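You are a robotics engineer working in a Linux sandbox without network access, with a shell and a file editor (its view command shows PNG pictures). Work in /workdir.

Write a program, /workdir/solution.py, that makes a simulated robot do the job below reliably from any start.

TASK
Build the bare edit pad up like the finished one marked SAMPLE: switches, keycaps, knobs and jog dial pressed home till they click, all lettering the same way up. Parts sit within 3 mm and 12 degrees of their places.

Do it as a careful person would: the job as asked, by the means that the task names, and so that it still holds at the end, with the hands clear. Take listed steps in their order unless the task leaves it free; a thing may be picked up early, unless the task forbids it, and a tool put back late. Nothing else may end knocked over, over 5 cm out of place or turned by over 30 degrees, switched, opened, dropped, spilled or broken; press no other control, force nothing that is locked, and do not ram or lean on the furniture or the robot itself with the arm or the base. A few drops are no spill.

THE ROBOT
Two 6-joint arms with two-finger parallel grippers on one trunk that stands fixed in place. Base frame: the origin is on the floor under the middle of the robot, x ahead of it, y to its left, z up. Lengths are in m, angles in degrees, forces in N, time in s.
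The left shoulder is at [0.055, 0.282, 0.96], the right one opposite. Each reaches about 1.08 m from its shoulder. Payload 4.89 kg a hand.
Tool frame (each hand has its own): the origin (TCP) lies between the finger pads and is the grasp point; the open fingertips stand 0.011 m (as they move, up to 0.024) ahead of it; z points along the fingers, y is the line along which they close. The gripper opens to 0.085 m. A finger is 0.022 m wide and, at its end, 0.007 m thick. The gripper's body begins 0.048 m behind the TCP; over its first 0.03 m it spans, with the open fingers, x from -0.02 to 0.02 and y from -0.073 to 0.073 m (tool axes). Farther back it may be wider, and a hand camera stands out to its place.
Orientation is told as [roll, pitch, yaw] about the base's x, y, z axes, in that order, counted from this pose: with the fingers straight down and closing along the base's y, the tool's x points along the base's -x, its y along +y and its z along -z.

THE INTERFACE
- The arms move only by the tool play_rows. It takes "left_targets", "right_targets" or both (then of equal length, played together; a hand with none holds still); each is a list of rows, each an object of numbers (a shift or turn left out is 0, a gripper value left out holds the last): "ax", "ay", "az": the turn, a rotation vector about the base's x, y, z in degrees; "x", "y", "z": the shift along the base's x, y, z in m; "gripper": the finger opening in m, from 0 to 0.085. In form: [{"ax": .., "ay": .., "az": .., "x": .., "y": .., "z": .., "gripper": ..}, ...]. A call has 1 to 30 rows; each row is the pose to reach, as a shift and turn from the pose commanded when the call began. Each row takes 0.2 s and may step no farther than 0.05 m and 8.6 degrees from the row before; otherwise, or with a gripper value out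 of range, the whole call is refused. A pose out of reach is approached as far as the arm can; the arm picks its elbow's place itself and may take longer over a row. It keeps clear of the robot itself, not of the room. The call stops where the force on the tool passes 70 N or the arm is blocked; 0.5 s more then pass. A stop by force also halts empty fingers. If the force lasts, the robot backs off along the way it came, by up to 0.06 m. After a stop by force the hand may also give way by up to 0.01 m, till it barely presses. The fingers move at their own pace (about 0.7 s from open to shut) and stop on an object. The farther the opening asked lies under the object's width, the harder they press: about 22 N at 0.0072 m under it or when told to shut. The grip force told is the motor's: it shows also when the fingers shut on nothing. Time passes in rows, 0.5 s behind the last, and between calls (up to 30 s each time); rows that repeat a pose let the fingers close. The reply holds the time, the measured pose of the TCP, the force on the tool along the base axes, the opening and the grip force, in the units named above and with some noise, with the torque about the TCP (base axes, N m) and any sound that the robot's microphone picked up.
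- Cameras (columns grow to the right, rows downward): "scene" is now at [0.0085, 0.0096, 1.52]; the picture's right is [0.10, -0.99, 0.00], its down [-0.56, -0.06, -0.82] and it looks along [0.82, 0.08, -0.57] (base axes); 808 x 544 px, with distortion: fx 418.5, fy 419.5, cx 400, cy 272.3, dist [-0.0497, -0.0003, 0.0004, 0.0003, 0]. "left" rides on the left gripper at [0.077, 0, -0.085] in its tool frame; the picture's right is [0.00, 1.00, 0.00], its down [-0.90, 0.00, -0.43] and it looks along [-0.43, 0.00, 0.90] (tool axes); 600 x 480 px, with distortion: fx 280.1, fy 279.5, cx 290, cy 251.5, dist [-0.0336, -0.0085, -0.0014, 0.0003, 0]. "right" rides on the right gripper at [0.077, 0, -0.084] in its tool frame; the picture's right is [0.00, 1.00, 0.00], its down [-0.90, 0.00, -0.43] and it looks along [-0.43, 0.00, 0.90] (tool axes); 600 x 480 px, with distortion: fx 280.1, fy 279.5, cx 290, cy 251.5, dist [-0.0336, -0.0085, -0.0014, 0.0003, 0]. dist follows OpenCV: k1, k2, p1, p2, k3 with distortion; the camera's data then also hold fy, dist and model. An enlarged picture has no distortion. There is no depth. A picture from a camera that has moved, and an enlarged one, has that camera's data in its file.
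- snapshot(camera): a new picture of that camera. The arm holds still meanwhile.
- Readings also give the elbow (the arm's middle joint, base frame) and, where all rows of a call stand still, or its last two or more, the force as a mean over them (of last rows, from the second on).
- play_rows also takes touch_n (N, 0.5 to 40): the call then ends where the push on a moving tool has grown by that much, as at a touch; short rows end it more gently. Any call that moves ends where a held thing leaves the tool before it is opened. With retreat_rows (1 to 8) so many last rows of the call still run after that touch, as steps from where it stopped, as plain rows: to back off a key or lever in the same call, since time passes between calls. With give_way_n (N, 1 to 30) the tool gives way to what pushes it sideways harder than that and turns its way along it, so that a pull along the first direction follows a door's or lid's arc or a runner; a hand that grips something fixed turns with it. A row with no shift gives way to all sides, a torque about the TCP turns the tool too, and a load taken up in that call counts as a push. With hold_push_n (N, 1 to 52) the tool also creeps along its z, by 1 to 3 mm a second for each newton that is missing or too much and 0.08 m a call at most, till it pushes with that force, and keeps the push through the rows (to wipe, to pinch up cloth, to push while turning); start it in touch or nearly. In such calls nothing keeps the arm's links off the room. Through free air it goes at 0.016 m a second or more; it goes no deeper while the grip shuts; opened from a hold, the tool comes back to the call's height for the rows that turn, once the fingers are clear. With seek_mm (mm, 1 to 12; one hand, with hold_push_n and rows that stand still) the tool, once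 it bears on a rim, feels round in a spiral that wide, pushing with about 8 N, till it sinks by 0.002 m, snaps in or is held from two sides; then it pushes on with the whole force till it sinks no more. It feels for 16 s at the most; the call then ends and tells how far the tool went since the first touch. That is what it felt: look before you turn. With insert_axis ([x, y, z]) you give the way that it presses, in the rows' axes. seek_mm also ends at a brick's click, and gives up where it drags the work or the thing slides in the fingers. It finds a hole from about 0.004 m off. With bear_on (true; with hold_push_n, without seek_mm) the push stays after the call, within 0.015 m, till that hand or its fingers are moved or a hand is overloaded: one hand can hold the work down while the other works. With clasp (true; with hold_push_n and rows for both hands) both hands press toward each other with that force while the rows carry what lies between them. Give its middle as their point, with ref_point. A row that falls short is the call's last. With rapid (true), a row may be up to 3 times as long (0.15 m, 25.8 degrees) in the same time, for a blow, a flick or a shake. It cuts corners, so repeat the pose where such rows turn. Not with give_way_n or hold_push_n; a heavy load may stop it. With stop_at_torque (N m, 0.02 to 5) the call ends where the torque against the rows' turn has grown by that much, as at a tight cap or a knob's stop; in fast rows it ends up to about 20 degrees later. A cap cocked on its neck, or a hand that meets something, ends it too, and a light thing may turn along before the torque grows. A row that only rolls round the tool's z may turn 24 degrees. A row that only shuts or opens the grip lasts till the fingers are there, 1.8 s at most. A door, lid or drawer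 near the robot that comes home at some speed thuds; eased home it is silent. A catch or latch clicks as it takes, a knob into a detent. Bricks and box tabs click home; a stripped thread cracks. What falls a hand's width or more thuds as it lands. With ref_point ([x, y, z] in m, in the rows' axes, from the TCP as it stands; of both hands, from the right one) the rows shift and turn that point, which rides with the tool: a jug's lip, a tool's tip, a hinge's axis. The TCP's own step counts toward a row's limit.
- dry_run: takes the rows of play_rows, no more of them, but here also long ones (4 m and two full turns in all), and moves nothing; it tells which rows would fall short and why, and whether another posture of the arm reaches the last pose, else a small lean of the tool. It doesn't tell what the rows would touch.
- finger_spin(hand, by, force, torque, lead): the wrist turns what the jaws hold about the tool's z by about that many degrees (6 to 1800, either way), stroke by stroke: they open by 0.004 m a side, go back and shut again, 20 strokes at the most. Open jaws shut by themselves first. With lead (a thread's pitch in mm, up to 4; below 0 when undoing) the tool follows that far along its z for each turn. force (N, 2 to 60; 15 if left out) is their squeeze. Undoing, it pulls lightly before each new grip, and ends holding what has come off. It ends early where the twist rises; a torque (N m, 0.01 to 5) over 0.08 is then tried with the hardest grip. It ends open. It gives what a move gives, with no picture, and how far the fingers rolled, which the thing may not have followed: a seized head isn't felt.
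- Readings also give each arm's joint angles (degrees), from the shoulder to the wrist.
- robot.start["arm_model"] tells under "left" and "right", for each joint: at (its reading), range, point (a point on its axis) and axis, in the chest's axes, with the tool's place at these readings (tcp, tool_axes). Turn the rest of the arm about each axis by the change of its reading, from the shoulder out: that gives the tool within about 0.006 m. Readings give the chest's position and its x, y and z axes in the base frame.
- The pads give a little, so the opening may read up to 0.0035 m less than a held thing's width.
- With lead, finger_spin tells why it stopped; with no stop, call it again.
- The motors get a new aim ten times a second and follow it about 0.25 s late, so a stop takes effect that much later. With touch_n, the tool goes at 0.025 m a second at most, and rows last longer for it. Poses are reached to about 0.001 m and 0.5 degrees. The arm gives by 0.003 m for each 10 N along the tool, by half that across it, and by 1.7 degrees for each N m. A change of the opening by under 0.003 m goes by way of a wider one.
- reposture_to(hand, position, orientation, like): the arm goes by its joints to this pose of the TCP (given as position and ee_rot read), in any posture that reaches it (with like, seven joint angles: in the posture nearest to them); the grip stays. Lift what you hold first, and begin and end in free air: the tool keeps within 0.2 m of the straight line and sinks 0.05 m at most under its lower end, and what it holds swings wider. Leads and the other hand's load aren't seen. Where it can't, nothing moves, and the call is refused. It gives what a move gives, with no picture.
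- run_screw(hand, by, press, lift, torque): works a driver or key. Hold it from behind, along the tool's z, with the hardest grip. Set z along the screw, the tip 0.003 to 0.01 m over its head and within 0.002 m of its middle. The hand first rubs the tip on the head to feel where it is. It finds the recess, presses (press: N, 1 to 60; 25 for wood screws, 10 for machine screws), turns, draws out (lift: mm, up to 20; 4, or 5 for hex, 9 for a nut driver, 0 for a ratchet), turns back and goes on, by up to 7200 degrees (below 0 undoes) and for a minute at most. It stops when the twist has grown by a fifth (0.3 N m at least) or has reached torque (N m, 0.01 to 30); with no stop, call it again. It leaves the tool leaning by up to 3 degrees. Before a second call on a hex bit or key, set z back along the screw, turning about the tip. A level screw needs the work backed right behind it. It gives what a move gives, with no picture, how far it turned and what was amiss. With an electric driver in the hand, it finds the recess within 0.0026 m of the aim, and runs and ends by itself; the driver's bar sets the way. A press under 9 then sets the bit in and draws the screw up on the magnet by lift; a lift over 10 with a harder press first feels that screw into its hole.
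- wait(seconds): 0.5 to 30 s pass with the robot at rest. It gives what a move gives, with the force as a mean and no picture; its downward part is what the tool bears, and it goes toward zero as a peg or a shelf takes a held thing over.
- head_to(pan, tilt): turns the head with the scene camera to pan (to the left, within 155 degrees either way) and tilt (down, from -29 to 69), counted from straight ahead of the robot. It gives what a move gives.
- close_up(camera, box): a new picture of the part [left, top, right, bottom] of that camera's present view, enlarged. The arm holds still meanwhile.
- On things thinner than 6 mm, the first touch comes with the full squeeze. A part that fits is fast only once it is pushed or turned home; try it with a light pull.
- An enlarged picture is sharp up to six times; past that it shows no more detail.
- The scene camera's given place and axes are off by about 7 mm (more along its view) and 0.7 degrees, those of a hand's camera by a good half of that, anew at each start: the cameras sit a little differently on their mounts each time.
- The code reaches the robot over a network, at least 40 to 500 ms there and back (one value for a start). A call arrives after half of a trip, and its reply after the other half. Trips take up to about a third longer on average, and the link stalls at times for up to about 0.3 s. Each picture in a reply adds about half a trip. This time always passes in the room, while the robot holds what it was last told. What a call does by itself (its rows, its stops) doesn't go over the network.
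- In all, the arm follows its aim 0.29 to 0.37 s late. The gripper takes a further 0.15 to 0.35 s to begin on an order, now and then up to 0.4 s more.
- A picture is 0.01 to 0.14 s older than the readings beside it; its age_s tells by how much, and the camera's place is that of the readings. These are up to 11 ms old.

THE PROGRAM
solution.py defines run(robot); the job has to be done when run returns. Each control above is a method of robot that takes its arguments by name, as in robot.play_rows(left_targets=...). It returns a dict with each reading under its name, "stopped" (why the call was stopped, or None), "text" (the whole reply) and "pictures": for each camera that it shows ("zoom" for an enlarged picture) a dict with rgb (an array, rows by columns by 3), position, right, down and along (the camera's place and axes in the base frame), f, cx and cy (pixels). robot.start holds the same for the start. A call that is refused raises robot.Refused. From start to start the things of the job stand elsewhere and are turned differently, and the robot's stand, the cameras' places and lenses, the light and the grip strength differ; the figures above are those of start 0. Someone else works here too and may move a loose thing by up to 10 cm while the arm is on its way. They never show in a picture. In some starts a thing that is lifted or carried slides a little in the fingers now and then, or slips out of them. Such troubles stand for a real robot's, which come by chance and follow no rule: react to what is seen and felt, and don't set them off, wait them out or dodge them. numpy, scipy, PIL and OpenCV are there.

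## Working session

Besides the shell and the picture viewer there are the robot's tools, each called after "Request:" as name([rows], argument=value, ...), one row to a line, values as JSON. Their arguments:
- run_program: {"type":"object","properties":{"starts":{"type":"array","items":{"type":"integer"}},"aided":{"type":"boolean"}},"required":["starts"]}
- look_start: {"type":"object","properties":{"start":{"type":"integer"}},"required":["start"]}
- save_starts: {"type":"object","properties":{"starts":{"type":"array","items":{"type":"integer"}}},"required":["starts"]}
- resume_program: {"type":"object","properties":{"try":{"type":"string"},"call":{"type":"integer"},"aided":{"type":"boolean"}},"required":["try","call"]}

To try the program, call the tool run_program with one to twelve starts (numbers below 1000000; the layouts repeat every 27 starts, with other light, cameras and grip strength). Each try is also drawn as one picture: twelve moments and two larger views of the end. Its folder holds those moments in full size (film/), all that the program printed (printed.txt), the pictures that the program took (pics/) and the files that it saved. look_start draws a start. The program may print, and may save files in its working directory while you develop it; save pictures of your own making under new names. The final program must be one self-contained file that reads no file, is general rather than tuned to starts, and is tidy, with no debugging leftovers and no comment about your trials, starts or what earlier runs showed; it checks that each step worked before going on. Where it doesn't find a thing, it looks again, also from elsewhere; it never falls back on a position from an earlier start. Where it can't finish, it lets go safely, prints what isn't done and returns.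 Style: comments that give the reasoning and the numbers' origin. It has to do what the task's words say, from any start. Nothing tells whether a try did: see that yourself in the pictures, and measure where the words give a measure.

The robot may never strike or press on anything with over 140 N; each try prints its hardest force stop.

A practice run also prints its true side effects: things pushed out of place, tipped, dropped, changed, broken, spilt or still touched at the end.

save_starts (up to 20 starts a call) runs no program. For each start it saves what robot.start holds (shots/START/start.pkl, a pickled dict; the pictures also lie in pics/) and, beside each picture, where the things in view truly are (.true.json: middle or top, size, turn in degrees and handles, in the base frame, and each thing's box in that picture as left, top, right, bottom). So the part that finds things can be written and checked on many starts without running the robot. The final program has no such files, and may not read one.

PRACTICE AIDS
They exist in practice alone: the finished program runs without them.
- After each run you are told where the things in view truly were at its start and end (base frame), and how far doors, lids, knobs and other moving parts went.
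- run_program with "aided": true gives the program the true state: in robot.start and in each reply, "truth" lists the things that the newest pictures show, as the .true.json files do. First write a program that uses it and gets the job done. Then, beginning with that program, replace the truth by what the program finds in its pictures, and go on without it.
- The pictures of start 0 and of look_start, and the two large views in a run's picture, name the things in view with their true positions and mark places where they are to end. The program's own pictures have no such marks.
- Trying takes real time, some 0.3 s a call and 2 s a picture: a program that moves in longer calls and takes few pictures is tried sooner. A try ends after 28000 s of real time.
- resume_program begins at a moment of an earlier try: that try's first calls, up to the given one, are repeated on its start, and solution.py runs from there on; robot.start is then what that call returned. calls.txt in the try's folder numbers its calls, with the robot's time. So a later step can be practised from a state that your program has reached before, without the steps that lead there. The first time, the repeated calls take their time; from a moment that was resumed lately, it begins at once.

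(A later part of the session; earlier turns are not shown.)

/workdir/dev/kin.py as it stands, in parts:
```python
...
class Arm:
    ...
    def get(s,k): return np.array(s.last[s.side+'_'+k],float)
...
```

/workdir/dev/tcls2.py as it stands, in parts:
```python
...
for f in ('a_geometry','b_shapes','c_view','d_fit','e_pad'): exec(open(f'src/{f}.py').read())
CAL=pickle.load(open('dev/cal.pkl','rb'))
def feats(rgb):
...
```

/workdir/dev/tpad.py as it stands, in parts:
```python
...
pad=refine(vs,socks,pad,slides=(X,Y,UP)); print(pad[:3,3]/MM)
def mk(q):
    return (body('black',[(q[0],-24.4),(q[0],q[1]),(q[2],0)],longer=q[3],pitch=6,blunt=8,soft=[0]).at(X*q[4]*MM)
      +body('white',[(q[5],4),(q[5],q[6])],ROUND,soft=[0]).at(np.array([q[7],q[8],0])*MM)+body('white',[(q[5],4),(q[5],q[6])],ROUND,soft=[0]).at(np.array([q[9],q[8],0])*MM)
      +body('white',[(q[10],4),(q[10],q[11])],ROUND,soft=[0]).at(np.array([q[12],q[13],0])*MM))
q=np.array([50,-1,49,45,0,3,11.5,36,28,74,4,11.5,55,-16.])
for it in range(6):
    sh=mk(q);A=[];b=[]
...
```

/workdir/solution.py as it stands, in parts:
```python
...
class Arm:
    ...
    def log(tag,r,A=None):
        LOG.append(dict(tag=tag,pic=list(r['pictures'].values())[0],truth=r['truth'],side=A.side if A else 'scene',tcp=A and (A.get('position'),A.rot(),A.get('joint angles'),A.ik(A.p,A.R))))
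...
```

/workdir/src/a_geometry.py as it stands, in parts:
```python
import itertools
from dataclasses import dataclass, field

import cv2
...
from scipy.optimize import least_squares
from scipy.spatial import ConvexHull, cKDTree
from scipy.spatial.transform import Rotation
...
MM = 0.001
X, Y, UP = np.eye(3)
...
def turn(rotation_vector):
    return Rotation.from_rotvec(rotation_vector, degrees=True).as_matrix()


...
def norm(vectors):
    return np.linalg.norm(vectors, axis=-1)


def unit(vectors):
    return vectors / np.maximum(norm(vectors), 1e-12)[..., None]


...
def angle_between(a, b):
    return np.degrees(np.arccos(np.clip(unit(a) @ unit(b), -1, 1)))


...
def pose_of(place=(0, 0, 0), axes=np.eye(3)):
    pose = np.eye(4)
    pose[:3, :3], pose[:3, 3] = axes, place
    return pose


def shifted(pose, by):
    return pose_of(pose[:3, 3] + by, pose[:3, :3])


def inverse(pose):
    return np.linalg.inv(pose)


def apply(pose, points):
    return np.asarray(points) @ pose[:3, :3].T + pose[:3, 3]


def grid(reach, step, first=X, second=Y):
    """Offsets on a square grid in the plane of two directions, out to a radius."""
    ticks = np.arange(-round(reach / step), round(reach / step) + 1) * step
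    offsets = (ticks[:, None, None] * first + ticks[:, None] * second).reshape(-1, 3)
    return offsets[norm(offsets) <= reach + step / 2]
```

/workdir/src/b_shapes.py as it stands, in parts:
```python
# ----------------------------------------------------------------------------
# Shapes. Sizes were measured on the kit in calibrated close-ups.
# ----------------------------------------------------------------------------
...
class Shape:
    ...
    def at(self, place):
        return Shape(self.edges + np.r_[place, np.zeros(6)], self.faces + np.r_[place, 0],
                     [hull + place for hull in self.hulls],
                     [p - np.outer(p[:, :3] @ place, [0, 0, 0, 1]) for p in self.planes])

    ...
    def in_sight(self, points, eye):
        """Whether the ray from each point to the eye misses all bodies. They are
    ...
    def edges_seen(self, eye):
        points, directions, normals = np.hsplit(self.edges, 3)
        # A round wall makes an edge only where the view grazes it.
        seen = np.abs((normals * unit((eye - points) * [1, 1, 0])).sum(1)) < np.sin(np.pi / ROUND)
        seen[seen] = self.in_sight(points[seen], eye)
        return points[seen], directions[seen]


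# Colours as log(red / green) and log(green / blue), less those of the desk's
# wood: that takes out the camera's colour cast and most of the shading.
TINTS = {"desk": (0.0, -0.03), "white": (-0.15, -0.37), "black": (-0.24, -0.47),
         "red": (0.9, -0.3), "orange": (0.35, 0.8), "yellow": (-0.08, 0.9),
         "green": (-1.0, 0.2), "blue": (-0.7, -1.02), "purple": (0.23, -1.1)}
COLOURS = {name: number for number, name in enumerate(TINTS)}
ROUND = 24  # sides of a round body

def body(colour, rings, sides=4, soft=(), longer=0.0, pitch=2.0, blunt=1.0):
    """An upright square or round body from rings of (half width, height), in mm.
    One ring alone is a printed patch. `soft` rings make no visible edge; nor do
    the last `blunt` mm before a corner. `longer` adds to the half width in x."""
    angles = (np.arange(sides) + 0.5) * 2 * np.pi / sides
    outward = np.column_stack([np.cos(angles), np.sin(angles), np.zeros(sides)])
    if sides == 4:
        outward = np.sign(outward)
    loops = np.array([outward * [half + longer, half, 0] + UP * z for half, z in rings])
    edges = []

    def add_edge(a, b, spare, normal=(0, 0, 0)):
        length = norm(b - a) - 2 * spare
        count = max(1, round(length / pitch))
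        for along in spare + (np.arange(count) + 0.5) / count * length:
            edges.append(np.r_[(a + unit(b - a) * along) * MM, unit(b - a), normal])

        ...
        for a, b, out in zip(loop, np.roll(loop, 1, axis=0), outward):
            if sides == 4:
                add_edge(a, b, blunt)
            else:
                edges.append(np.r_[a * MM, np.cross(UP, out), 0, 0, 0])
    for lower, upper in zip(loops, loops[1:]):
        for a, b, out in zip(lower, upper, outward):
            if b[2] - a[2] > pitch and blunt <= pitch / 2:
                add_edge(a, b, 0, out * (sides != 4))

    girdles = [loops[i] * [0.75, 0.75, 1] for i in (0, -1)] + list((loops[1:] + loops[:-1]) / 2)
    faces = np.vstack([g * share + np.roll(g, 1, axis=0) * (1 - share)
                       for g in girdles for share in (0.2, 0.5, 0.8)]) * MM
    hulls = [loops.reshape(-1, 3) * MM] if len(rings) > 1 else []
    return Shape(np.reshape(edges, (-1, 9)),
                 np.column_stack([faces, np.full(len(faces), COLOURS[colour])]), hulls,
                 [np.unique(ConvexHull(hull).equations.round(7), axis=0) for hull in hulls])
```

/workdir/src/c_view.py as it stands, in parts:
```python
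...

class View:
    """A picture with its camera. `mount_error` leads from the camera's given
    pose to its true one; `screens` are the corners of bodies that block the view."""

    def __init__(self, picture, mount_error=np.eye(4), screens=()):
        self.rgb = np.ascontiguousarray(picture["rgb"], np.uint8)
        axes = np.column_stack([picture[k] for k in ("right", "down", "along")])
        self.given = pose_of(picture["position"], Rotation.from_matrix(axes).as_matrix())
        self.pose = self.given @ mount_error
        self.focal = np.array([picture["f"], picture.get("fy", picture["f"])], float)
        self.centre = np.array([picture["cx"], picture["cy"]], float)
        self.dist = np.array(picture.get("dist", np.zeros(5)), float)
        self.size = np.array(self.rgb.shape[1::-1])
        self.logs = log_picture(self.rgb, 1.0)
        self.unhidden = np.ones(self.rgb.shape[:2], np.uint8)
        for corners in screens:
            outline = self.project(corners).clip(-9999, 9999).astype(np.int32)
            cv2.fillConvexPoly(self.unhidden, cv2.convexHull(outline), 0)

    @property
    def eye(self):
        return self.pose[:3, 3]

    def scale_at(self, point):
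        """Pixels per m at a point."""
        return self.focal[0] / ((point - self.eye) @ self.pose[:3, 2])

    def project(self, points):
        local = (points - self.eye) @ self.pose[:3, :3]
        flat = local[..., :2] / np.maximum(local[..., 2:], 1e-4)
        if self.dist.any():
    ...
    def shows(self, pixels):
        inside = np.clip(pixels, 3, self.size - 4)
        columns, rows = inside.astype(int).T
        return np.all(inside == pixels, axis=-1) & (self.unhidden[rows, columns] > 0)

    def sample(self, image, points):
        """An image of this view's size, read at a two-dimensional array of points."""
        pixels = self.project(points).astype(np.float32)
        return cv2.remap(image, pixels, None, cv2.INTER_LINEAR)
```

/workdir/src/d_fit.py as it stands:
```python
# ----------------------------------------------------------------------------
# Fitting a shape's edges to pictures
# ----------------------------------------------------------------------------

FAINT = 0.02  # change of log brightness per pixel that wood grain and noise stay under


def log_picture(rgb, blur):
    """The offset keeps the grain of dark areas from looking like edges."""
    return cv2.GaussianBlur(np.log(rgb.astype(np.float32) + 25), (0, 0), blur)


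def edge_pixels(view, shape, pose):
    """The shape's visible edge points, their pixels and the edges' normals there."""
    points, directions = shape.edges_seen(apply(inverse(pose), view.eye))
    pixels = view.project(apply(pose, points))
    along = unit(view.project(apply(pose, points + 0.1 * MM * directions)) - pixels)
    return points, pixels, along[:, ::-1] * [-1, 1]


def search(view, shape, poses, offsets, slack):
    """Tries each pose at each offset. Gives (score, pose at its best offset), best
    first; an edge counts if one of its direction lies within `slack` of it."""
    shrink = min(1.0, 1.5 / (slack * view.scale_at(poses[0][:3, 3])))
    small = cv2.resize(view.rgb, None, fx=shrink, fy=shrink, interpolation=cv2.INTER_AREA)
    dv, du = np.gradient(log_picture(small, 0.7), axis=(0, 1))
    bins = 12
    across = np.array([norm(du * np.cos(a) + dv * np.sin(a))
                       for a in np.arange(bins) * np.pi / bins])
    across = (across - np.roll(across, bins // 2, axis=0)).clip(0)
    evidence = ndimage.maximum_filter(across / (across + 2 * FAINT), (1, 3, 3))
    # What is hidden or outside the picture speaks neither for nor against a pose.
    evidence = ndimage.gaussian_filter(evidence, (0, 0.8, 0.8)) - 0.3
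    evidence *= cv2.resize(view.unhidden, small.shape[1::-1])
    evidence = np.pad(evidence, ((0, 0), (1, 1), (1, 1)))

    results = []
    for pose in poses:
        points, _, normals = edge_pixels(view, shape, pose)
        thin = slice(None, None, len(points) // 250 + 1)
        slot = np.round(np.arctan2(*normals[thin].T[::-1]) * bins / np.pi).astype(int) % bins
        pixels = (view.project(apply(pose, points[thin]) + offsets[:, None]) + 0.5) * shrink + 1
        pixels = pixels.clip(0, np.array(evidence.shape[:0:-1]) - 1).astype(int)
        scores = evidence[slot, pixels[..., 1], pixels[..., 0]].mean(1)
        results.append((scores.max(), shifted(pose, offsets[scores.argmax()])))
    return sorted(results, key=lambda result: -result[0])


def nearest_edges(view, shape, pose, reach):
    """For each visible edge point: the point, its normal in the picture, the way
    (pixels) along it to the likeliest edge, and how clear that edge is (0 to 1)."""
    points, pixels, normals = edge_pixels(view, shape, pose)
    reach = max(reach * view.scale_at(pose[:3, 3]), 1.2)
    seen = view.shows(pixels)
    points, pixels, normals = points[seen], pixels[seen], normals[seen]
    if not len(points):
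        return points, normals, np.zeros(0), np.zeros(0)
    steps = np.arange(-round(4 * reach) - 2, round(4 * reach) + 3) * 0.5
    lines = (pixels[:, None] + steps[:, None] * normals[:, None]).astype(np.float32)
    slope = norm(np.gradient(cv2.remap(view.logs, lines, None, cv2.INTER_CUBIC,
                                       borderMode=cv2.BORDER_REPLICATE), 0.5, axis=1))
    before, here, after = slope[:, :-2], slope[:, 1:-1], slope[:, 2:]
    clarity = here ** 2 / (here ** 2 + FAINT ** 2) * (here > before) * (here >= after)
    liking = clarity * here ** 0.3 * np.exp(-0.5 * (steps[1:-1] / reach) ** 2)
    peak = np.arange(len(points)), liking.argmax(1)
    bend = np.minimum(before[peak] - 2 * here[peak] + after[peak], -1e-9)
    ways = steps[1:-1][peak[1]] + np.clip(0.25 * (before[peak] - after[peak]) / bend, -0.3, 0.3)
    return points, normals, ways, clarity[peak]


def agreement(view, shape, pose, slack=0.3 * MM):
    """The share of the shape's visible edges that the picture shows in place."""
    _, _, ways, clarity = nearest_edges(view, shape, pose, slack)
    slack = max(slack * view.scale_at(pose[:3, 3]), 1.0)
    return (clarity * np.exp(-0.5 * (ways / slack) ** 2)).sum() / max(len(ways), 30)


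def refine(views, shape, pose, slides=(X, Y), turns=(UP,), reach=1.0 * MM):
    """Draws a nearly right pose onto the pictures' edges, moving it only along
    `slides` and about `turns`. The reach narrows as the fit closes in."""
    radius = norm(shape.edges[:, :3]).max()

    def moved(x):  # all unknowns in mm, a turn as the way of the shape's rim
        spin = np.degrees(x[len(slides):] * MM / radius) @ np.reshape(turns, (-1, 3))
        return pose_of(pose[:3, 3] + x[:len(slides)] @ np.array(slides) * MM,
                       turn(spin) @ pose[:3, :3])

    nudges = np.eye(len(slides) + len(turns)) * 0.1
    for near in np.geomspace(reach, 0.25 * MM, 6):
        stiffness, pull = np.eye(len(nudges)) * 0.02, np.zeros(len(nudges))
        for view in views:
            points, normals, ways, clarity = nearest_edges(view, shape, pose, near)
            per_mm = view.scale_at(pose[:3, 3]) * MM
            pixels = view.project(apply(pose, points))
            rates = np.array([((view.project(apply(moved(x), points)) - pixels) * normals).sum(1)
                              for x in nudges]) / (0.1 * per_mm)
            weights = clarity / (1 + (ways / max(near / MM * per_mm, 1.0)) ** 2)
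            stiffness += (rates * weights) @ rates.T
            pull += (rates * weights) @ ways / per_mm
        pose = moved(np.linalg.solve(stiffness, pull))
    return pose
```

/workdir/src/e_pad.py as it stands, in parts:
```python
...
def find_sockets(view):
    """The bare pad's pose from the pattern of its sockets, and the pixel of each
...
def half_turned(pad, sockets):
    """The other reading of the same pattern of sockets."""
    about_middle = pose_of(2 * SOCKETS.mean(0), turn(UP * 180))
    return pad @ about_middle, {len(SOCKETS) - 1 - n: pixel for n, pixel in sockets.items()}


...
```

View /workdir/pics/a.png

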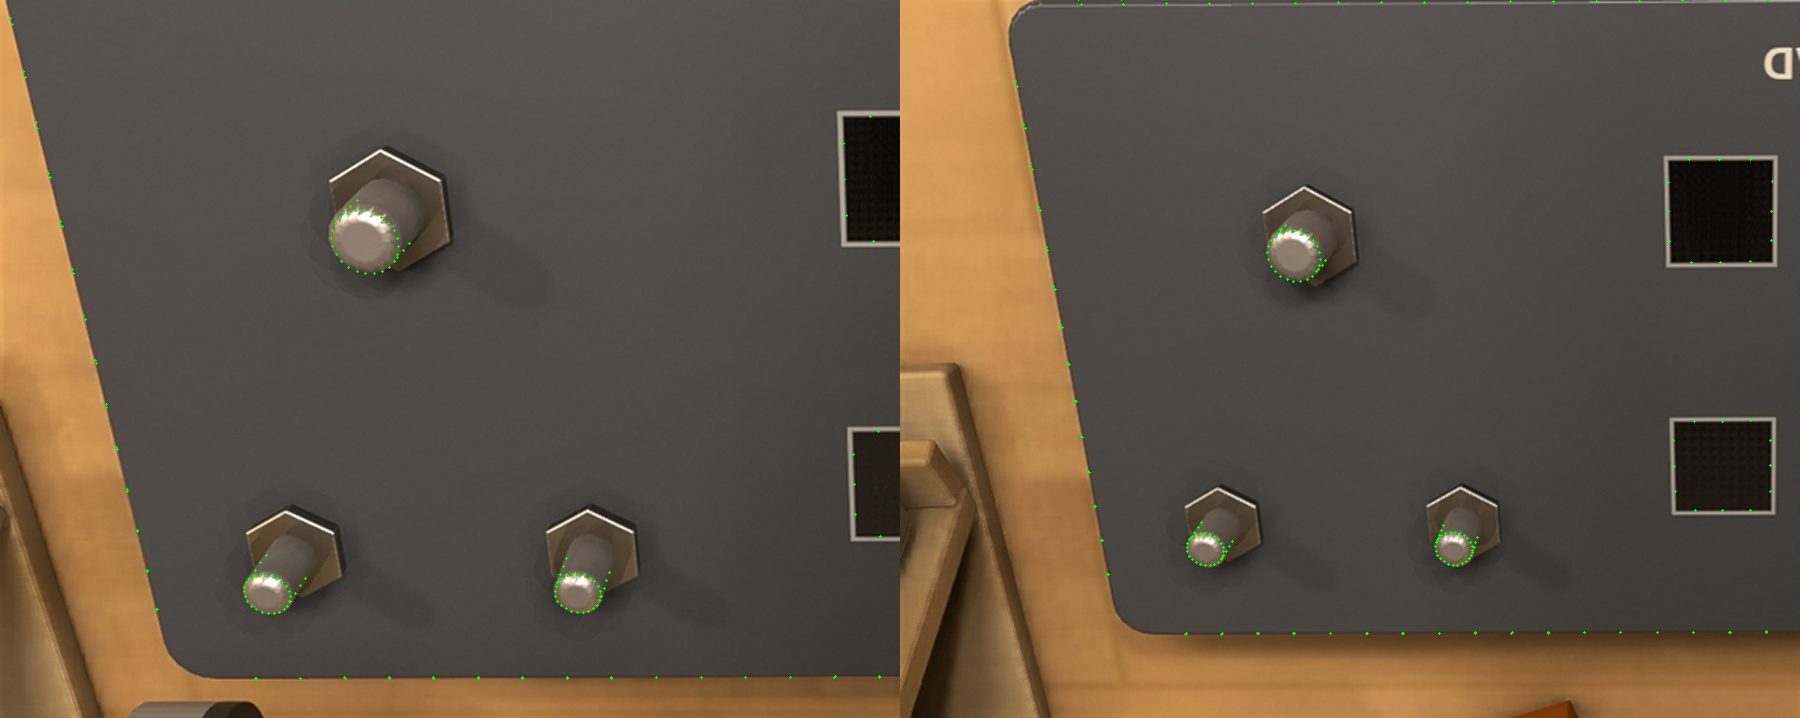

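```bash
cd /workdir && python - <<'EOF'
s=open('src/b_shapes.py').read()
s=s.replace("""            if sides == 4:
                add_edge(a, b, blunt)""","""            if sides < ROUND:
                add_edge(a, b, blunt)""").replace("out * (sides != 4)","out * (sides == ROUND)")
open('src/b_shapes.py','w').write(s)
s=open('dev/tpad.py').read()
a=s.index('def mk(q)'); b=s.index('for it in range(6)')
s=s[:a]+'''def mk(q):
    nut=lambda r,x,y: body('white',[(r,0),(r,q[0])],6,soft=[0],blunt=.5).at(np.array([x,y,0])*MM)+body('white',[(r/2,0),(r/2,11.5)],ROUND,soft=[0,1],blunt=9).at(np.array([x,y,0])*MM)
    return nut(q[1],q[2],q[3])+nut(q[1],q[4],q[5])+nut(q[6],q[7],q[8])
q=np.array([1.5,6.2,36,28.8,74,28.8,7.5,55,-16.6])
'''+s[b:]
open('dev/tpad2.py','w').write(s)
EOF
python dev/tpad2.py | tail -1 | sed 's/np.float64//g'; python - <<'EOF'
import json,glob
for f in sorted(glob.glob('/workdir/shots/0/pics/*.true.json'))[:1]:
    T=json.load(open(f)); print(f)
    for t in (T if isinstance(T,list) else T['things']): print({k:v for k,v in t.items() if k!='box'})
EOF
```

```text
[  1.68   6.43  35.88  28.83  73.79  28.79   7.37  54.81 -17.13] [(0.82), (0.0), (0.95), (0.82), (0.47), (0.93), (0.84), (0.0), (0.94), (0.91), (0.16), (0.84), (0.79), (0.0), (0.91), (0.82), (0.0), (0.95), (0.81), (0.29), (0.94), (0.87), (0.0), (0.9)]
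/workdir/shots/0/pics/000_left.true.json
{'name': 'bare edit pad', 'centre': [0.795, 0.15, 0.798], 'size': [0.19, 0.1, 0.036], 'yaw': -90.0, 'tilt': 0, 'foot_top_z': [0.78, 0.816]}
{'name': 'key switch', 'centre': [0.829, 0.489, 0.787], 'size': [0.016, 0.016, 0.015], 'yaw': -5.0, 'tilt': 0, 'foot_top_z': [0.78, 0.795]}
{'name': 'rec keycap', 'centre': [0.679, 0.133, 0.786], 'size': [0.018, 0.018, 0.012], 'yaw': 155.0, 'tilt': 0, 'foot_top_z': [0.78, 0.791]}
{'name': 'key switch', 'centre': [0.835, 0.379, 0.787], 'size': [0.016, 0.016, 0.015], 'yaw': 89.0, 'tilt': 0, 'foot_top_z': [0.78, 0.795]}
{'name': 'play keycap', 'centre': [0.693, -0.094, 0.786], 'size': [0.018, 0.018, 0.012], 'yaw': 108.0, 'tilt': 0, 'foot_top_z': [0.78, 0.791]}
{'name': 'key switch', 'centre': [0.699, 0.108, 0.787], 'size': [0.016, 0.016, 0.015], 'yaw': 127.0, 'tilt': 0, 'foot_top_z': [0.78, 0.795]}
{'name': 'stop keycap', 'centre': [0.762, -0.159, 0.786], 'size': [0.018, 0.018, 0.012], 'yaw': 39.0, 'tilt': 0, 'foot_top_z': [0.78, 0.791]}
{'name': 'key switch', 'centre': [0.684, 0.231, 0.787], 'size': [0.016, 0.016, 0.015], 'yaw': -164.0, 'tilt': 0, 'foot_top_z': [0.78, 0.795]}
{'name': 'loop keycap', 'centre': [0.706, -0.017, 0.786], 'size': [0.018, 0.018, 0.012], 'yaw': -3.0, 'tilt': 0, 'foot_top_z': [0.78, 0.791]}
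{'name': 'key switch', 'centre': [0.865, 0.505, 0.787], 'size': [0.016, 0.016, 0.015], 'yaw': -91.0, 'tilt': 0, 'foot_top_z': [0.78, 0.795]}
{'name': 'undo keycap', 'centre': [0.897, 0.077, 0.786], 'size': [0.018, 0.018, 0.012], 'yaw': -148.0, 'tilt': 0, 'foot_top_z': [0.78, 0.791]}
{'name': 'key switch', 'centre': [0.834, 0.44, 0.787], 'size': [0.016, 0.016, 0.015], 'yaw': -120.0, 'tilt': 0, 'foot_top_z': [0.78, 0.795]}
{'name': 'mark keycap', 'centre': [0.882, 0.121, 0.786], 'size': [0.018, 0.018, 0.012], 'yaw': -71.0, 'tilt': 0, 'foot_top_z': [0.78, 0.791]}
{'name': 'key switch', 'centre': [0.698, 0.038, 0.787], 'size': [0.016, 0.016, 0.015], 'yaw': -173.0, 'tilt': 0, 'foot_top_z': [0.78, 0.795]}
{'name': 'solo keycap', 'centre': [0.669, -0.046, 0.786], 'size': [0.018, 0.018, 0.012], 'yaw': 162.0, 'tilt': 0, 'foot_top_z': [0.78, 0.791]}
{'name': 'key switch', 'centre': [0.68, 0.176, 0.787], 'size': [0.016, 0.016, 0.015], 'yaw': 45.0, 'tilt': 0, 'foot_top_z': [0.78, 0.795]}
```

```bash
cd /workdir && df -h . | tail -1 && python - <<'EOF'
s=open('src/a_geometry.py').read()
s=s.replace("from dataclasses import dataclass, field\n","from dataclasses import dataclass, replace\nfrom functools import cached_property\n")
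s=s.replace("from scipy.spatial import ConvexHull, cKDTree","from scipy.spatial import ConvexHull")
s=s.replace('''def apply(pose, points):
    return np.asarray(points) @ pose[:3, :3].T + pose[:3, 3]
''','''def tilt_of(pose):
    return angle_between(pose[:3, 2], UP)


def spun(pose, angle):
    return pose @ pose_of(axes=turn(UP * angle))


def apply(pose, points):
    return np.asarray(points) @ pose[:3, :3].T + pose[:3, 3]


def ramp(values, zero, one):
    return np.clip((values - zero) / (one - zero), 0, 1)


def lattice(xs, ys, zs):
    return np.array(list(itertools.product(xs, ys, zs)), float)
''')
open('src/a_geometry.py','w').write(s)

s=open('src/b_shapes.py').read()
a=s.index("# Colours as log"); b=s.index("ROUND = 24")
s=s[:a]+'''# Hues as log(red / green) and log(green / blue), less those of the desk's wood:
# that takes out the camera's colour cast and most of the shading.
HUES = {"red": (0.9, -0.3), "orange": (0.35, 0.75), "yellow": (-0.08, 0.85),
        "green": (-1.0, 0.2), "blue": (-0.7, -1.02), "purple": (0.23, -1.1)}
COLOURS = [*HUES, "white", "black", "grey"]
'''+s[b:]
s=s.replace("COLOURS[colour]","COLOURS.index(colour)")
s=s.replace('''        return points[seen], directions[seen]
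''','''        return points[seen], directions[seen]

    def resting(self, axes):
        """The pose with these axes that has the middle over the origin and the
        lowest corner level with it."""
        place = -axes @ self.middle
        place[2] = -(self.corners @ axes[2]).min()
        return pose_of(place, axes)
''')
s=s.replace('''    @property
    def corners(self):
        return np.vstack(self.hulls)
''','''    @cached_property
    def corners(self):
        return np.vstack(self.hulls)

    @cached_property
    def middle(self):
        return (self.corners.min(0) + self.corners.max(0)) / 2
''')
s=s.replace("# Shapes. Sizes were measured on the kit in calibrated close-ups.","# Shapes")
open('src/b_shapes.py','w').write(s)

s=open('src/c_view.py').read()
a=s.index("class View"); b=s.index("        self.rgb =")
s=s[:a]+'''class View:
    """A picture with its camera. `mount_error` leads from the camera's given pose
    to its true one, `wood` is the desk's shade as this camera sees it, and
    `screens` are the corners of bodies that block the view."""

    def __init__(self, picture, mount_error=np.eye(4), wood=None, screens=()):
        self.wood = wood
'''+s[b:]
s=s.rstrip()+'''

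    @cached_property
    def shades(self):
        """Each pixel's two log colour ratios and its log brightness."""
        logs = np.log(cv2.GaussianBlur(self.rgb.astype(np.float32), (0, 0), 0.8) + 8)
        return np.dstack([logs[..., :2] - logs[..., 1:], logs.mean(-1)])

    @cached_property
    def masks(self):
        """For each colour, and for the bare desk, how well each pixel fits it (0 to 1).
        Gloss and shade shift the brightness, so white, grey and black overlap."""
        shades = self.shades - self.wood
        hue, warmth, light = shades[..., :2], shades[..., 1], shades[..., 2]
        # Desk and greys lie on one line of hues; darker, redder woods lie beside it.
        on_line = [(0, 0), (-0.2, -0.42)]
        redness = hue @ np.float32([1, -0.45])
        nearest = np.argmin([norm(hue - np.float32(h)) for h in (*HUES.values(), *on_line)], 0)
        plain = (nearest >= len(HUES)) * ramp(redness, 0.14, 0.08)
        neutral = plain * ramp(warmth, -0.14, -0.24)
        masks = {name: nearest == number for number, name in enumerate(HUES)}
        masks["white"] = neutral * ramp(light, -0.45, -0.15)
        masks["grey"] = neutral * ramp(light, -0.85, -0.45)
        masks["black"] = np.maximum(neutral * ramp(light, -0.3, -0.95),
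                                    plain * ramp(light, -0.65, -1.05))
        masks["desk"] = (abs(redness) < 0.075) & (abs(warmth - 0.04) < 0.21) & (light > -0.75)
        return {name: np.float32(mask * self.unhidden) for name, mask in masks.items()}


'''
open('src/c_view.py','w').write(s)

s=open('src/d_fit.py').read()
a=s.index("def search("); b=s.index("def nearest_edges")
s=s[:a]+'''def edge_scores(view, shape, poses, offsets, slack):
    """How well the picture bears out each pose at each offset. An edge counts if
    one of its direction lies within `slack` of it."""
    shrink = min(1.0, 1.5 / (slack * view.scale_at(poses[0][:3, 3])))
    small = cv2.resize(view.rgb, None, fx=shrink, fy=shrink, interpolation=cv2.INTER_AREA)
    dv, du = np.gradient(log_picture(small, 0.7), axis=(0, 1))
    bins = 12
    across = np.array([norm(du * np.cos(a) + dv * np.sin(a))
                       for a in np.arange(bins) * np.pi / bins])
    across = (across - np.roll(across, bins // 2, axis=0)).clip(0)
    evidence = ndimage.maximum_filter(across / (across + 2 * FAINT), (1, 3, 3))
    # What is hidden or outside the picture speaks neither for nor against a pose.
    evidence = ndimage.gaussian_filter(evidence, (0, 0.8, 0.8)) - 0.3
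    evidence *= cv2.resize(view.unhidden, small.shape[1::-1])
    evidence = np.pad(evidence, ((0, 0), (1, 1), (1, 1)))

    scores = []
    for pose in poses:
        points, _, normals = edge_pixels(view, shape, pose)
        thin = slice(None, None, len(points) // 250 + 1)
        slot = np.round(np.arctan2(*normals[thin].T[::-1]) * bins / np.pi).astype(int) % bins
        pixels = (view.project(apply(pose, points[thin]) + offsets[:, None]) + 0.5) * shrink + 1
        pixels = pixels.clip(0, np.array(evidence.shape[:0:-1]) - 1).astype(int)
        scores.append(evidence[slot, pixels[..., 1], pixels[..., 0]].mean(1))
    return np.array(scores)


def search(views, shape, poses, reach, step):
    """Slides each pose to where it fits best within `reach`; gives (score, pose)."""
    offsets = grid(reach, step)
    scores = np.mean([edge_scores(view, shape, poses, offsets, step) for view in views], 0)
    return [(row.max(), shifted(pose, offsets[row.argmax()])) for row, pose in zip(scores, poses)]


def best_of(scored):
    return max(scored, key=lambda pair: pair[0])


'''+s[b:]
s=s.replace('''def refine(views''','''def colour_agreement(view, shape, pose):
    """The share of the shape's visible faces that have their colour in the picture."""
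    faces = shape.faces[shape.in_sight(shape.faces[:, :3], apply(inverse(pose), view.eye))]
    fitting = sum(view.sample(view.masks[COLOURS[int(colour)]],
                              apply(pose, faces[None, faces[:, 3] == colour, :3])).sum()
                  for colour in np.unique(faces[:, 3]))
    return fitting / max(len(faces), 1)


def refine(views''')
open('src/d_fit.py','w').write(s)
EOF
cat > src/bb_kit.py <<'EOF'
# ----------------------------------------------------------------------------
# The kit. Its sizes were measured in calibrated close-ups. A part's origin is
# the middle of its foot. The pad's is the middle of its top, with x along the
# lettering and y up it.
# ----------------------------------------------------------------------------

@dataclass(eq=False)
class Kind:
    name: str
    shape: Shape
    colours: dict        # the share that each colour has in its picture
    width: float         # between the fingers
    flank: tuple         # half length, foot and top (mm) of the side that a finger holds
    grip_step: int       # it can be gripped every so many degrees round its axis
    symmetry: int        # it is the same after this turn
    tipped: tuple        # the tilts at which it can lie, from its outline
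    easy_lean: float     # a lean of the hand that still holds it well for pressing
    home: float          # its foot's height over the pad's top when it is home
    stroke: float        # from there up to where it is clear of its socket or shaft
    lettering: np.ndarray = None


SWITCH = Kind("switch",
              body("black", [(5.8, 0), (6.8, 1.2), (6.8, 5.35)], soft=[0])
              + body("white", [(7.8, 5.35), (7.8, 9.9), (6.0, 11.6)])
              + body("red", [(3.5, 11.6)])
              + body("red", [(1.6, 11.6), (1.6, 14.8)], soft=[0, 1], blunt=2),
              {"white": 0.55, "red": 0.15}, 15.6 * MM, (7.8, 5.35, 9.9),
              90, 90, (90, 141), 8, -5.2 * MM, 5.2 * MM)
KNOB = Kind("knob", body("black", [(9.45, 0), (9.45, 15.65), (8.5, 16.5)], ROUND),
            {"black": 0.9}, 18.9 * MM, (4, 0, 15.6),
            15, 15, (90, 180), 15, 1.6 * MM, 10 * MM)
DIAL = Kind("jog dial", body("grey", [(21.95, 0), (21.95, 14.4), (21.0, 15.3)], ROUND),
            {"grey": 0.9}, 43.9 * MM, (5, 0, 14.4),
            15, 15, (90, 180), 15, 1.6 * MM, 10 * MM)


def keycap(colour, lettering=None):
    return Kind(colour + " keycap", body(colour, [(8.8, 0), (8.8, 5.4), (7.57, 11.3)], soft=[1]),
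                {colour: 0.8}, 17.8 * MM, (8.8, 0, 5.4),
                90, 360, (90, 180), 10, 6.6 * MM, 3 * MM, lettering)


def shaft(radius, nut):
    return (body("grey", [(nut, 0), (nut, 1.7)], 6, soft=[0], blunt=0.5)
            + body("grey", [(radius, 0), (radius, 11.6)], ROUND, soft=[0, 1], blunt=2))


PAD_HEIGHT = 24.4 * MM
CASE = body("black", [(49.9, -24.4), (49.9, -0.9), (49.3, 0)],
            soft=[0, 2], longer=44.9, pitch=2.5, blunt=8)
SOCKET = body("black", [(7.5, 0)], pitch=3)
SOCKETS = np.array([[-74 + 23 * i, y, 0] for y in (20, -20) for i in range(4)]) * MM
SHAFTS = np.array([[36, 29, 0], [74, 29, 0], [55, -17, 0]]) * MM
# The room that the sample takes with its sign and stand, in its own frame. The
# stand has the desk's colour, so that pictures alone would take it for free desk.
SAMPLE_ROOM = body("grey", [(72, -45), (72, 18)], longer=38).at(Y * 10 * MM)


@dataclass(eq=False)
class Seat:
    kind: Kind
    place: np.ndarray    # on the pad's top
    bare: Shape = None   # what shows there while the part is missing
    under: "Seat" = None
    done: bool = False

    @property
    def foot(self):
        return self.place + UP * self.kind.home


def seats_for(keycaps, done=False):
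    """The pad's seats in the order of the task: switches, keycaps, knobs, dial."""
    switches = [Seat(SWITCH, place, SOCKET, done=done) for place in SOCKETS]
    return (switches
            + [Seat(kind, s.place, under=s, done=done) for kind, s in zip(keycaps, switches)]
            + [Seat(KNOB, place, shaft(3, 6.45), done=done) for place in SHAFTS[:2]]
            + [Seat(DIAL, SHAFTS[2], shaft(4, 7.4), done=done)])


def pad_shape(seats):
    return sum([s.kind.shape.at(s.foot) if s.done else s.bare.at(s.place)
                for s in seats if s.done or s.bare], CASE)


EOF
cat > src/f_sample.py <<'EOF'
# ----------------------------------------------------------------------------
# Reading the sample
# ----------------------------------------------------------------------------

BLANK = keycap("grey")
FINISHED = pad_shape(seats_for([BLANK] * len(SOCKETS), done=True))


def coloured_blobs(view):
    """Pixel, size and hue number of each compact patch of a strong colour."""
    blobs = []
    for number, hue in enumerate(HUES):
        mask = cv2.morphologyEx(np.uint8(view.masks[hue]), cv2.MORPH_OPEN, np.ones((3, 3)))
        for outline in cv2.findContours(mask, cv2.RETR_EXTERNAL, cv2.CHAIN_APPROX_NONE)[0]:
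            moments = cv2.moments(cv2.convexHull(outline))
            sides = cv2.minAreaRect(outline)[1]
            if moments["m00"] > 150 and min(sides) > 0.5 * max(sides):
                blobs.append([moments["m10"] / moments["m00"], moments["m01"] / moments["m00"],
                              np.sqrt(moments["m00"]), number])
    return np.reshape(blobs, (-1, 4))


def sample_poses(view):
    """The poses of a finished pad that would put its keycaps on the picture's best
    two-by-four pattern of coloured patches. Such a flat pattern leaves a half
    turn and the sense of the tilt open."""
    blobs = coloured_blobs(view)
    pixels, sizes, patterns = blobs[:, :2], blobs[:, 2], []
    for a, b in itertools.permutations(range(len(blobs)), 2):
        along = pixels[b] - pixels[a]
        if not 0.8 < norm(along) / sizes[a] < 1.7:
            continue
        for down in pixels - pixels[a]:
            steps = np.column_stack([along, down])
            if not 0.8 < np.linalg.det(steps) / (along @ along) < 2.4:
                continue
            exact = np.linalg.solve(steps, (pixels - pixels[a]).T).T
            misses = norm(exact - exact.round())
            for first in range(3):
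                column, row = (exact.round() + [first, 0]).astype(int).T
                fits = (misses < 0.25) & np.isin(column, range(4)) & np.isin(row, range(2))
                hues = len(set(blobs[fits, 3]))
                if hues >= 5:
                    patterns.append((hues - abs(unit(along) @ unit(down)),
                                     (column + 4 * row)[fits], pixels[fits]))
    if not patterns:
        return []
    _, numbers, pixels = best_of(patterns)
    _, turns, places, _ = cv2.solvePnPGeneric(
        SOCKETS[numbers], (pixels - view.centre) / view.focal, np.eye(3), view.dist,
        flags=cv2.SOLVEPNP_IPPE)
    to_top = pose_of(-UP * BLANK.home - BLANK.shape.middle)
    poses = [view.pose @ pose_of(place.ravel(), turn(np.degrees(spin.ravel()))) @ to_top
             for spin, place in zip(turns, places) if np.isfinite(spin).all()]
    return poses + [pose @ HALF_TURN for pose in poses]


def fit_sample(view):
    """The sample's pose, or None if the picture doesn't show it clearly."""
    fits = [(0, None)]
    for pose in sample_poses(view):
        for reach in (4 * MM, 2 * MM):
            pose = refine([view], FINISHED, pose, (X, Y, UP), (X, Y, UP), reach)
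        fits.append((agreement(view, FINISHED, pose), pose))
    score, pose = best_of(fits)
    return pose if score > 0.5 else None


def cap_top(view, image, pose, half_width, half_height):
    """A keycap's top (half sizes in mm) as seen from straight above."""
    across, up = np.meshgrid(np.arange(-half_width, half_width, 0.15) * MM,
                             np.arange(half_height, -half_height, -0.15) * MM)
    top = np.dstack([across, up, np.full_like(up, 2 * BLANK.shape.middle[2])])
    return view.sample(image, apply(pose, top))


def read_keycaps(view, sample):
    """Colour and lettering of the sample's keycaps, in the order of the sockets."""
    keycaps = []
    for place in SOCKETS:
        pose = sample @ pose_of(place + UP * BLANK.home)
        colour = max((*HUES, "white", "black"),
                     key=lambda name: cap_top(view, view.masks[name], pose, 6.5, 6.5).mean())
        keycaps.append(keycap(colour, cap_top(view, view.logs, pose, 6.6, 3.5)))
    return keycaps


def lettering_up(views, kind, pose):
    """Of a keycap's four quarter turns, the one whose lettering reads most like
    the sample's; gives (correlation, pose)."""
    def correlation(view, turned):
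        top = cap_top(view, view.logs, turned, 7.8, 4.7)
        return cv2.matchTemplate(top, kind.lettering, cv2.TM_CCOEFF_NORMED).max()

    return best_of((np.mean([correlation(view, turned) for view in views]), turned)
                   for turned in (spun(pose, angle) for angle in range(0, 360, 90)))


EOF
cat > src/g_parts.py <<'EOF'
# ----------------------------------------------------------------------------
# Finding loose parts
# ----------------------------------------------------------------------------

def ring_mean(layer, inner, outer):
    """The mean of a map in a ring round each cell; radii in cells."""
    ticks = np.arange(-int(outer), int(outer) + 1)
    distance = np.hypot(ticks, ticks[:, None])
    ring = np.float32((distance >= inner) & (distance <= outer))
    return cv2.filter2D(np.float32(layer), -1, ring / ring.sum())


def likeness(layers, kind, cell):
    """How far each cell of colour maps has the part's colours within the part's
    size and not beyond it (1 for a perfect match)."""
    radius = kind.width / 2 / cell
    total = 0
    for colour, share in kind.colours.items():
        excess = (ring_mean(layers[colour], 0, radius)
                  - 2 * ring_mean(layers[colour], 1.8 * radius, 2.4 * radius))
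        total = total + 0.8 * np.minimum(excess, share) + 0.2 * excess
    return total / sum(kind.colours.values())


def locate(views, kind, guess, heights):
    """The place near `guess`, at one of the heights, that has the part's colours
    in all views; gives (likeness, place)."""
    ticks = np.arange(-75, 76, 1.5) * MM
    offsets = lattice(ticks, ticks, [0]).reshape(len(ticks), len(ticks), 3)
    found = []
    for height in heights:
        points = offsets + [guess[0], guess[1], height]
        scores = np.mean([likeness({c: view.sample(view.masks[c], points) for c in kind.colours},
                                   kind, 1.5 * MM) for view in views], 0)
        peak = np.argmax(scores - ramp(norm(offsets), 15 * MM, 60 * MM))
        found.append((scores.flat[peak], points.reshape(-1, 3)[peak]))
    return best_of(found)


def fit_quality(views, shape, pose):
    return np.mean([0.7 * agreement(view, shape, pose) + 0.3 * colour_agreement(view, shape, pose)
                    for view in views])


def fit_lying(views, shape, tilt, symmetry, ground):
    """The best pose of a part that lies with about this tilt over a point of the
    ground; gives (quality, pose)."""
    poses = [shifted(shape.resting(turn(UP * yaw) @ turn(Y * tilt)), ground)
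             for yaw in np.arange(0, min(symmetry, 90) if tilt % 180 == 0 else 360, 7.5)]
    scored = [(score + 0.3 * colour_agreement(views[0], shape, pose), pose)
              for score, pose in search(views, shape, poses, 7 * MM, 0.7 * MM)]
    fits = []
    for _, pose in sorted(scored, key=lambda pair: -pair[0])[:3]:
        level = refine(views, shape, pose)
        free = refine(views, shape, level, (X, Y, UP), (X, Y, UP), 1.5 * MM)
        # With three more unknowns the free fit always gains a little.
        fits += [(fit_quality(views, shape, level), level),
                 (fit_quality(views, shape, free) - 0.06, free)]
    return best_of(fits)


def fit_part(views, kind, middle, desk_height):
    """A part's pose from two views; gives (quality, pose). Most parts stand on the
    desk, so other heights and tilts are tried only if that fits poorly."""
    shape = kind.shape
    fits = []
    for tilt in (0, *kind.tipped, 25, 55, 115):
        below = middle[2] - apply(shape.resting(turn(Y * tilt)), shape.middle)[2]
        for ground in [desk_height] + [below] * int(below > desk_height + 4 * MM):
            fits.append(fit_lying(views, shape, tilt, kind.symmetry, np.r_[middle[:2], ground]))
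            if fits[-1][0] > SURE_FIT:
                return fits[-1]
    return best_of(fits)


EOF
cat > src/h_desk.py <<'EOF'
# ----------------------------------------------------------------------------
# The map of the desk
# ----------------------------------------------------------------------------

def top_of(planes, pose, cells):
    """How far a convex body reaches over each point; 0 where it isn't over it."""
    normals = planes[:, :3] @ pose[:3, :3].T
    outside = (cells - pose[:3, 3]) @ normals.T + planes[:, 3]
    rate = normals[:, 2] + 1e-9
    crossing = -outside / rate
    top = crossing[..., rate > 0].min(-1)
    return top.clip(0) * (top > crossing[..., rate < 0].max(-1))


class Desk:
    """For each cell of the desk round the pad, the colours lately seen there and a
    limit to how high anything there can stand. The cameras give no depth, but a ray
    that ends on bare desk has passed through free air."""
    CELL = 3 * MM
    LEVELS = np.array([0, 4, 8, 12, 17, 23, 30, 40, 52, 66, 82, 100, 125, 150]) * MM
    PART_MIDDLE = 8 * MM

    def __init__(self, pad):
        self.height = pad[2, 3] - PAD_HEIGHT
        xs, ys = np.arange(-0.3, 0.3, self.CELL), np.arange(-0.63, 0.63, self.CELL)
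        self.cells = lattice(pad[0, 3] + xs, pad[1, 3] + ys, [self.height])
        self.cells = self.cells.reshape(len(xs), len(ys), 3)
        self.limits = np.full(self.cells.shape[:2], self.LEVELS[-1], np.float32)
        self.looks = np.zeros_like(self.limits)
        self.layers = {colour: np.zeros_like(self.limits) for colour in COLOURS}

    def add(self, view, pad):
        bare = cv2.erode(view.masks["desk"], np.ones((2, 2)))
        # What covers the desk where nothing known is in the line of sight is new.
        new = view.sample(view.unhidden - view.masks["desk"], self.cells) > 0.99
        for level in self.LEVELS[1:]:
            way = (view.eye - self.cells) * level / (view.eye[2] - self.height)
            index = np.float32((self.cells + way - self.cells[0, 0]) / self.CELL)
            new &= cv2.remap(self.limits, index[..., 1], index[..., 0], cv2.INTER_NEAREST) < level
        new = ndimage.binary_dilation(ndimage.binary_erosion(new), iterations=3)
        self.limits[new] = self.limits[new].clip(PAD_HEIGHT)
        for level in self.LEVELS[:-1]:
            open_cells = np.nonzero(self.limits > level)
            pixels = view.project(self.cells[open_cells] + UP * (level + 2 * MM))
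            free = ndimage.map_coordinates(bare, pixels.T[::-1], order=1) > 0.99
            self.limits[tuple(index[free] for index in open_cells)] = level

        ground = top_of(CASE.planes[0], pad, self.cells)[..., None]
        pixels = np.float32(view.project(self.cells + UP * (ground + self.PART_MIDDLE)))
        seen = cv2.remap(view.unhidden, pixels, None, cv2.INTER_NEAREST)
        self.looks += seen
        weight = seen / self.looks.clip(1, 2.5)
        for colour, layer in self.layers.items():
            mask = cv2.blur(view.masks[colour], (3, 3))
            layer += weight * (cv2.remap(mask, pixels, None, cv2.INTER_LINEAR) - layer)

    def surface(self):
        """The largest stretch of bare desk, and the cells in front of its edge."""
        labels, _ = ndimage.label(ndimage.binary_opening(self.limits == 0, iterations=2))
        bare = labels == np.bincount(labels[labels > 0], minlength=2)[1:].argmax() + 1
        outline = np.zeros(bare.shape, np.uint8)
        if bare.any():
            cv2.fillConvexPoly(outline, cv2.convexHull(cv2.findNonZero(np.uint8(bare))), 1)
        return bare, (outline.cumsum(0) <= 2) & outline.any(0)

    def likely_places(self, kind):
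        """(score, place) of the patches that have the part's colours and size; a
        patch with bare desk round it counts for more."""
        radius = kind.width / 2 / self.CELL
        taken = (self.limits > 0) & ~self.surface()[1]
        scores = likeness({c: self.layers[c] * taken for c in kind.colours}, kind, self.CELL)
        scores *= 1 - 0.6 * ring_mean(taken, radius + 4, radius + 7)
        peaks = (scores == ndimage.maximum_filter(scores, int(2 * radius) | 1)) & (scores > 0.08)
        return list(zip(scores[peaks], self.cells[peaks] + UP * self.PART_MIDDLE))

    def free_spots(self, kind, near, count=60):
        """Places on bare desk with room for a part and the fingers, nearest first."""
        room = ndimage.distance_transform_edt(np.pad(self.surface()[0], 1))[1:-1, 1:-1] * self.CELL
        spots = self.cells[::7, ::7][room[::7, ::7] > kind.width / 2 + 20 * MM]
        return spots[np.argsort(norm(spots - near))[:count]]


class Relief:
    """The desk's limits on a finer grid, with bodies of known shape in their true
    form. `known` and `left_out` are lists of (shape, pose)."""
    FINER = 3
    CELL = Desk.CELL / FINER

    def __init__(self, desk, known, left_out=()):
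        self.origin = desk.cells[0, 0] - (X + Y) * self.CELL * (self.FINER // 2)
        self.heights = np.kron(desk.limits * ~desk.surface()[1],
                               np.ones((self.FINER, self.FINER), np.float32))
        # The limits are loose round a body, where no camera sees its foot.
        for shape, pose in (*known, *left_out):
            outline = cv2.convexHull(self.index(apply(pose, shape.corners))[:, ::-1].copy())
            cv2.fillConvexPoly(self.heights, outline, 0)
            cv2.polylines(self.heights, [outline], True, 0, round(12 * MM / self.CELL))
        for shape, pose in known:
            for hull, planes in zip(shape.hulls, shape.planes):
                corners = self.index(apply(pose, hull))
                window = tuple(map(slice, corners.min(0), corners.max(0) + 1))
                rows, columns = np.mgrid[window] * self.CELL
                cells = self.origin + rows[..., None] * X + columns[..., None] * Y
                self.heights[window] = np.maximum(self.heights[window], top_of(planes, pose, cells))
        self.widened = cv2.dilate(self.heights, np.ones((21, 21)))

    def index(self, points):
        index = np.rint((points - self.origin)[..., :2] / self.CELL).astype(np.int32)
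        return index.clip(0, np.int32(self.heights.shape) - 1)

    def depths(self, points, widened=False):
        """How deep points lie in the relief, or in the relief widened by 10 mm."""
        index = self.index(points)
        heights = self.widened if widened else self.heights
        return self.origin[2] + heights[index[..., 0], index[..., 1]] - points[..., 2]


EOF
python - <<'EOF'
s=open('/workdir/src/e_pad.py').read()
s='''# ----------------------------------------------------------------------------
# Finding the bare pad, and calibrating a camera on its sockets
# ----------------------------------------------------------------------------

BARE = pad_shape(seats_for([]))
HALF_TURN = pose_of(2 * SOCKETS.mean(0), turn(UP * 180))  # leaves the sockets' pattern as it is


'''+s
s=s.replace('''    about_middle = pose_of(2 * SOCKETS.mean(0), turn(UP * 180))
    return pad @ about_middle,''','''    return pad @ HALF_TURN,''')
s+='''def wood_shade(view, pad):
    """The desk's shade: the median of a band round the pad, which is mostly bare."""
    band = grid(0.15, 5 * MM)
    band = band[(np.abs(band[:, :2]) > CASE.corners.max(0)[:2] + 10 * MM).any(1)]
    pixels = view.project(apply(pad, band - UP * PAD_HEIGHT))
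    columns, rows = pixels[view.shows(pixels)].astype(int).T
    return np.median(view.shades[rows, columns], axis=0)


'''
open('/workdir/src/e_pad.py','w').write(s)
s=open('/workdir/src/g_parts.py').read()
s=s.replace('''def ring_mean(''','''SURE_FIT, FAIR_FIT = 0.72, 0.58  # qualities of a fit; a wrong shape stays under the second


def ring_mean(''',1)
open('/workdir/src/g_parts.py','w').write(s)
EOF
cat > dev/load.py <<'EOF'
import glob,pickle,time,sys,os
for _f in sorted(glob.glob('/workdir/src/*.py')): exec(compile(open(_f).read(),_f,'exec'))
np.set_printoptions(suppress=True,precision=2,linewidth=200,legacy='1.25')
def draw(v,shape,pose,k=1.0,crop=None):
    im=cv2.resize(v.rgb,None,fx=k,fy=k,interpolation=cv2.INTER_CUBIC)
    if pose is not None:
        for u in edge_pixels(v,shape,pose)[1]: cv2.circle(im,tuple(((u+.5)*k-.5).round().clip(-9999,9999).astype(int)),1,(0,255,0),-1)
    if crop: im=cv2.getRectSubPix(im,crop,tuple(map(float,(v.project(apply(pose,shape.middle))*k).round())))
    return im
def sheet(ims,cols,name='a'):
    h=max(i.shape[0] for i in ims); w=max(i.shape[1] for i in ims); W=np.zeros((h*-(-len(ims)//cols),w*cols,3),np.uint8)
    for k,i in enumerate(ims): W[k//cols*h:k//cols*h+i.shape[0],k%cols*w:k%cols*w+i.shape[1]]=i
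    cv2.imwrite(f'/workdir/pics/{name}.png',W[...,::-1])
def old_views(f):
    CAL=pickle.load(open('dev/cal.pkl','rb')); L=pickle.load(open(f,'rb')); pad=CAL[f,'pad']@pose_of(-X*.5*MM); V={}
    for side,tag in (('scene','sz'),('left','wide'),('right','wide')):
        vs=[View(l['pic'],CAL.get((f,side),np.eye(4))) for l in L if l['tag']==tag and l['side']==side]
        if side=='scene':
            p=find_sockets(vs[1])[0]; a=apply(p,SOCKETS.mean(0))-vs[1].eye; b=apply(pad,SOCKETS.mean(0))-vs[1].eye
            for v in vs: v.pose[:3,:3]=turn(np.degrees(np.cross(unit(a),unit(b))))@v.pose[:3,:3]
        else:
            for v in vs: v.unhidden[295:,:200]=0; v.unhidden[295:,385:]=0; v.unhidden[430:]=0
        w=wood_shade(vs[side=='scene'],pad)
        for v in vs: v.wood=w
        V[side]=vs
    return V,pad,L
EOF
cat > dev/tsam.py <<'EOF'
exec(open('dev/load.py').read())
ims=[]
for f in sorted(glob.glob('runs/00[89]*/log.pkl')):
    V,pad,L=old_views(f); s=f[5:16]; t=time.time()
    s+=str([len(sample_poses(v)) for v in V['scene']])
    for v in (V['scene'][2],V['right'][1]):
        p=fit_sample(v)
        s+=' | '+('None' if p is None else f"{(p[:3,3]-pad[:3,3])/MM} tilt {tilt_of(p):.0f} {agreement(v,FINISHED,p):.2f} "+''.join(k.name[:2] for k in read_keycaps(v,p)))
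        if len(ims)<4:
            im=draw(v,FINISHED,p)
            if p is not None: cv2.polylines(im,[cv2.convexHull(v.project(apply(p,SAMPLE_ROOM.corners)).astype(np.int32))],True,(0,255,255))
            ims.append(im[:400])
    print(s,round(time.time()-t,1))
sheet(ims,2)
EOF
python dev/tsam.py
```

```text
/dev/vda        252G  2.0G   80G   3% /
008_start29[0, 0, 4, 4] | [  39.19 -243.33   39.63] tilt 62 0.82 blorpuwhregrblye | [  24.7  -243.16   45.05] tilt 61 0.88 blorpuwhregrblye 2.3
008_start30[0, 0, 4, 4] | [  40.66 -234.15   43.54] tilt 63 0.81 blorpuwhregrblye | [  39.96 -233.98   45.57] tilt 61 0.80 reorpuwhregrblye 2.1
008_start46[0, 0, 4, 0] | [  65.84 -236.24   49.  ] tilt 62 0.84 blorpuwhregrblye | [  69.57 -236.45   44.36] tilt 44 0.61 reorpuwhregrblye 2.0
009_start27[0, 0, 4, 4] | [  30.67 -223.54   49.05] tilt 62 0.84 blorpuwhregrblye | None 1.2
009_start32[0, 0, 4, 4] | [  40.41 -255.12   43.93] tilt 63 0.83 blorpuwhregrblye | [  37.93 -257.08   44.95] tilt 61 0.79 reorpuwhregrblye 2.0
009_start37[0, 0, 4, 4] | [  40.88 -225.79   49.48] tilt 63 0.79 blorpuwhregrblye | None 1.3
009_start41[0, 0, 4, 4] | [  40.16 -252.88   38.47] tilt 63 0.79 blorpuwhregrblye | None 2.1
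009_start42[0, 0, 4, 0] | [  14.07 -237.86   41.6 ] tilt 63 0.85 blorpuwhregrblye | [  12.1  -239.37   45.07] tilt 61 0.85 blorpuwhregrblye 2.1
009_start43[0, 0, 4, 4] | [ -38.29 -263.63   43.08] tilt 62 0.81 blorpuwhregrblye | [ -34.6  -262.87   44.66] tilt 61 0.77 blorpuwhregrwhye 2.1
009_start47[0, 0, 4, 0] | [  -4.81 -214.66   43.54] tilt 62 0.85 blorpuwhregrblye | [  -5.11 -216.4    44.75] tilt 62 0.84 blorpuwhregrblye 2.1
009_start51[0, 0, 4, 0] | [  22.73 -223.37   51.04] tilt 63 0.82 blorpuwhregrblye | None 1.3
009_start52[0, 0, 4, 4] | [  70.03 -291.32   37.91] tilt 63 0.85 blorpuwhregrblye | [  65.43 -293.03   44.43] tilt 62 0.84 blorpuwhregrblye 2.1
```

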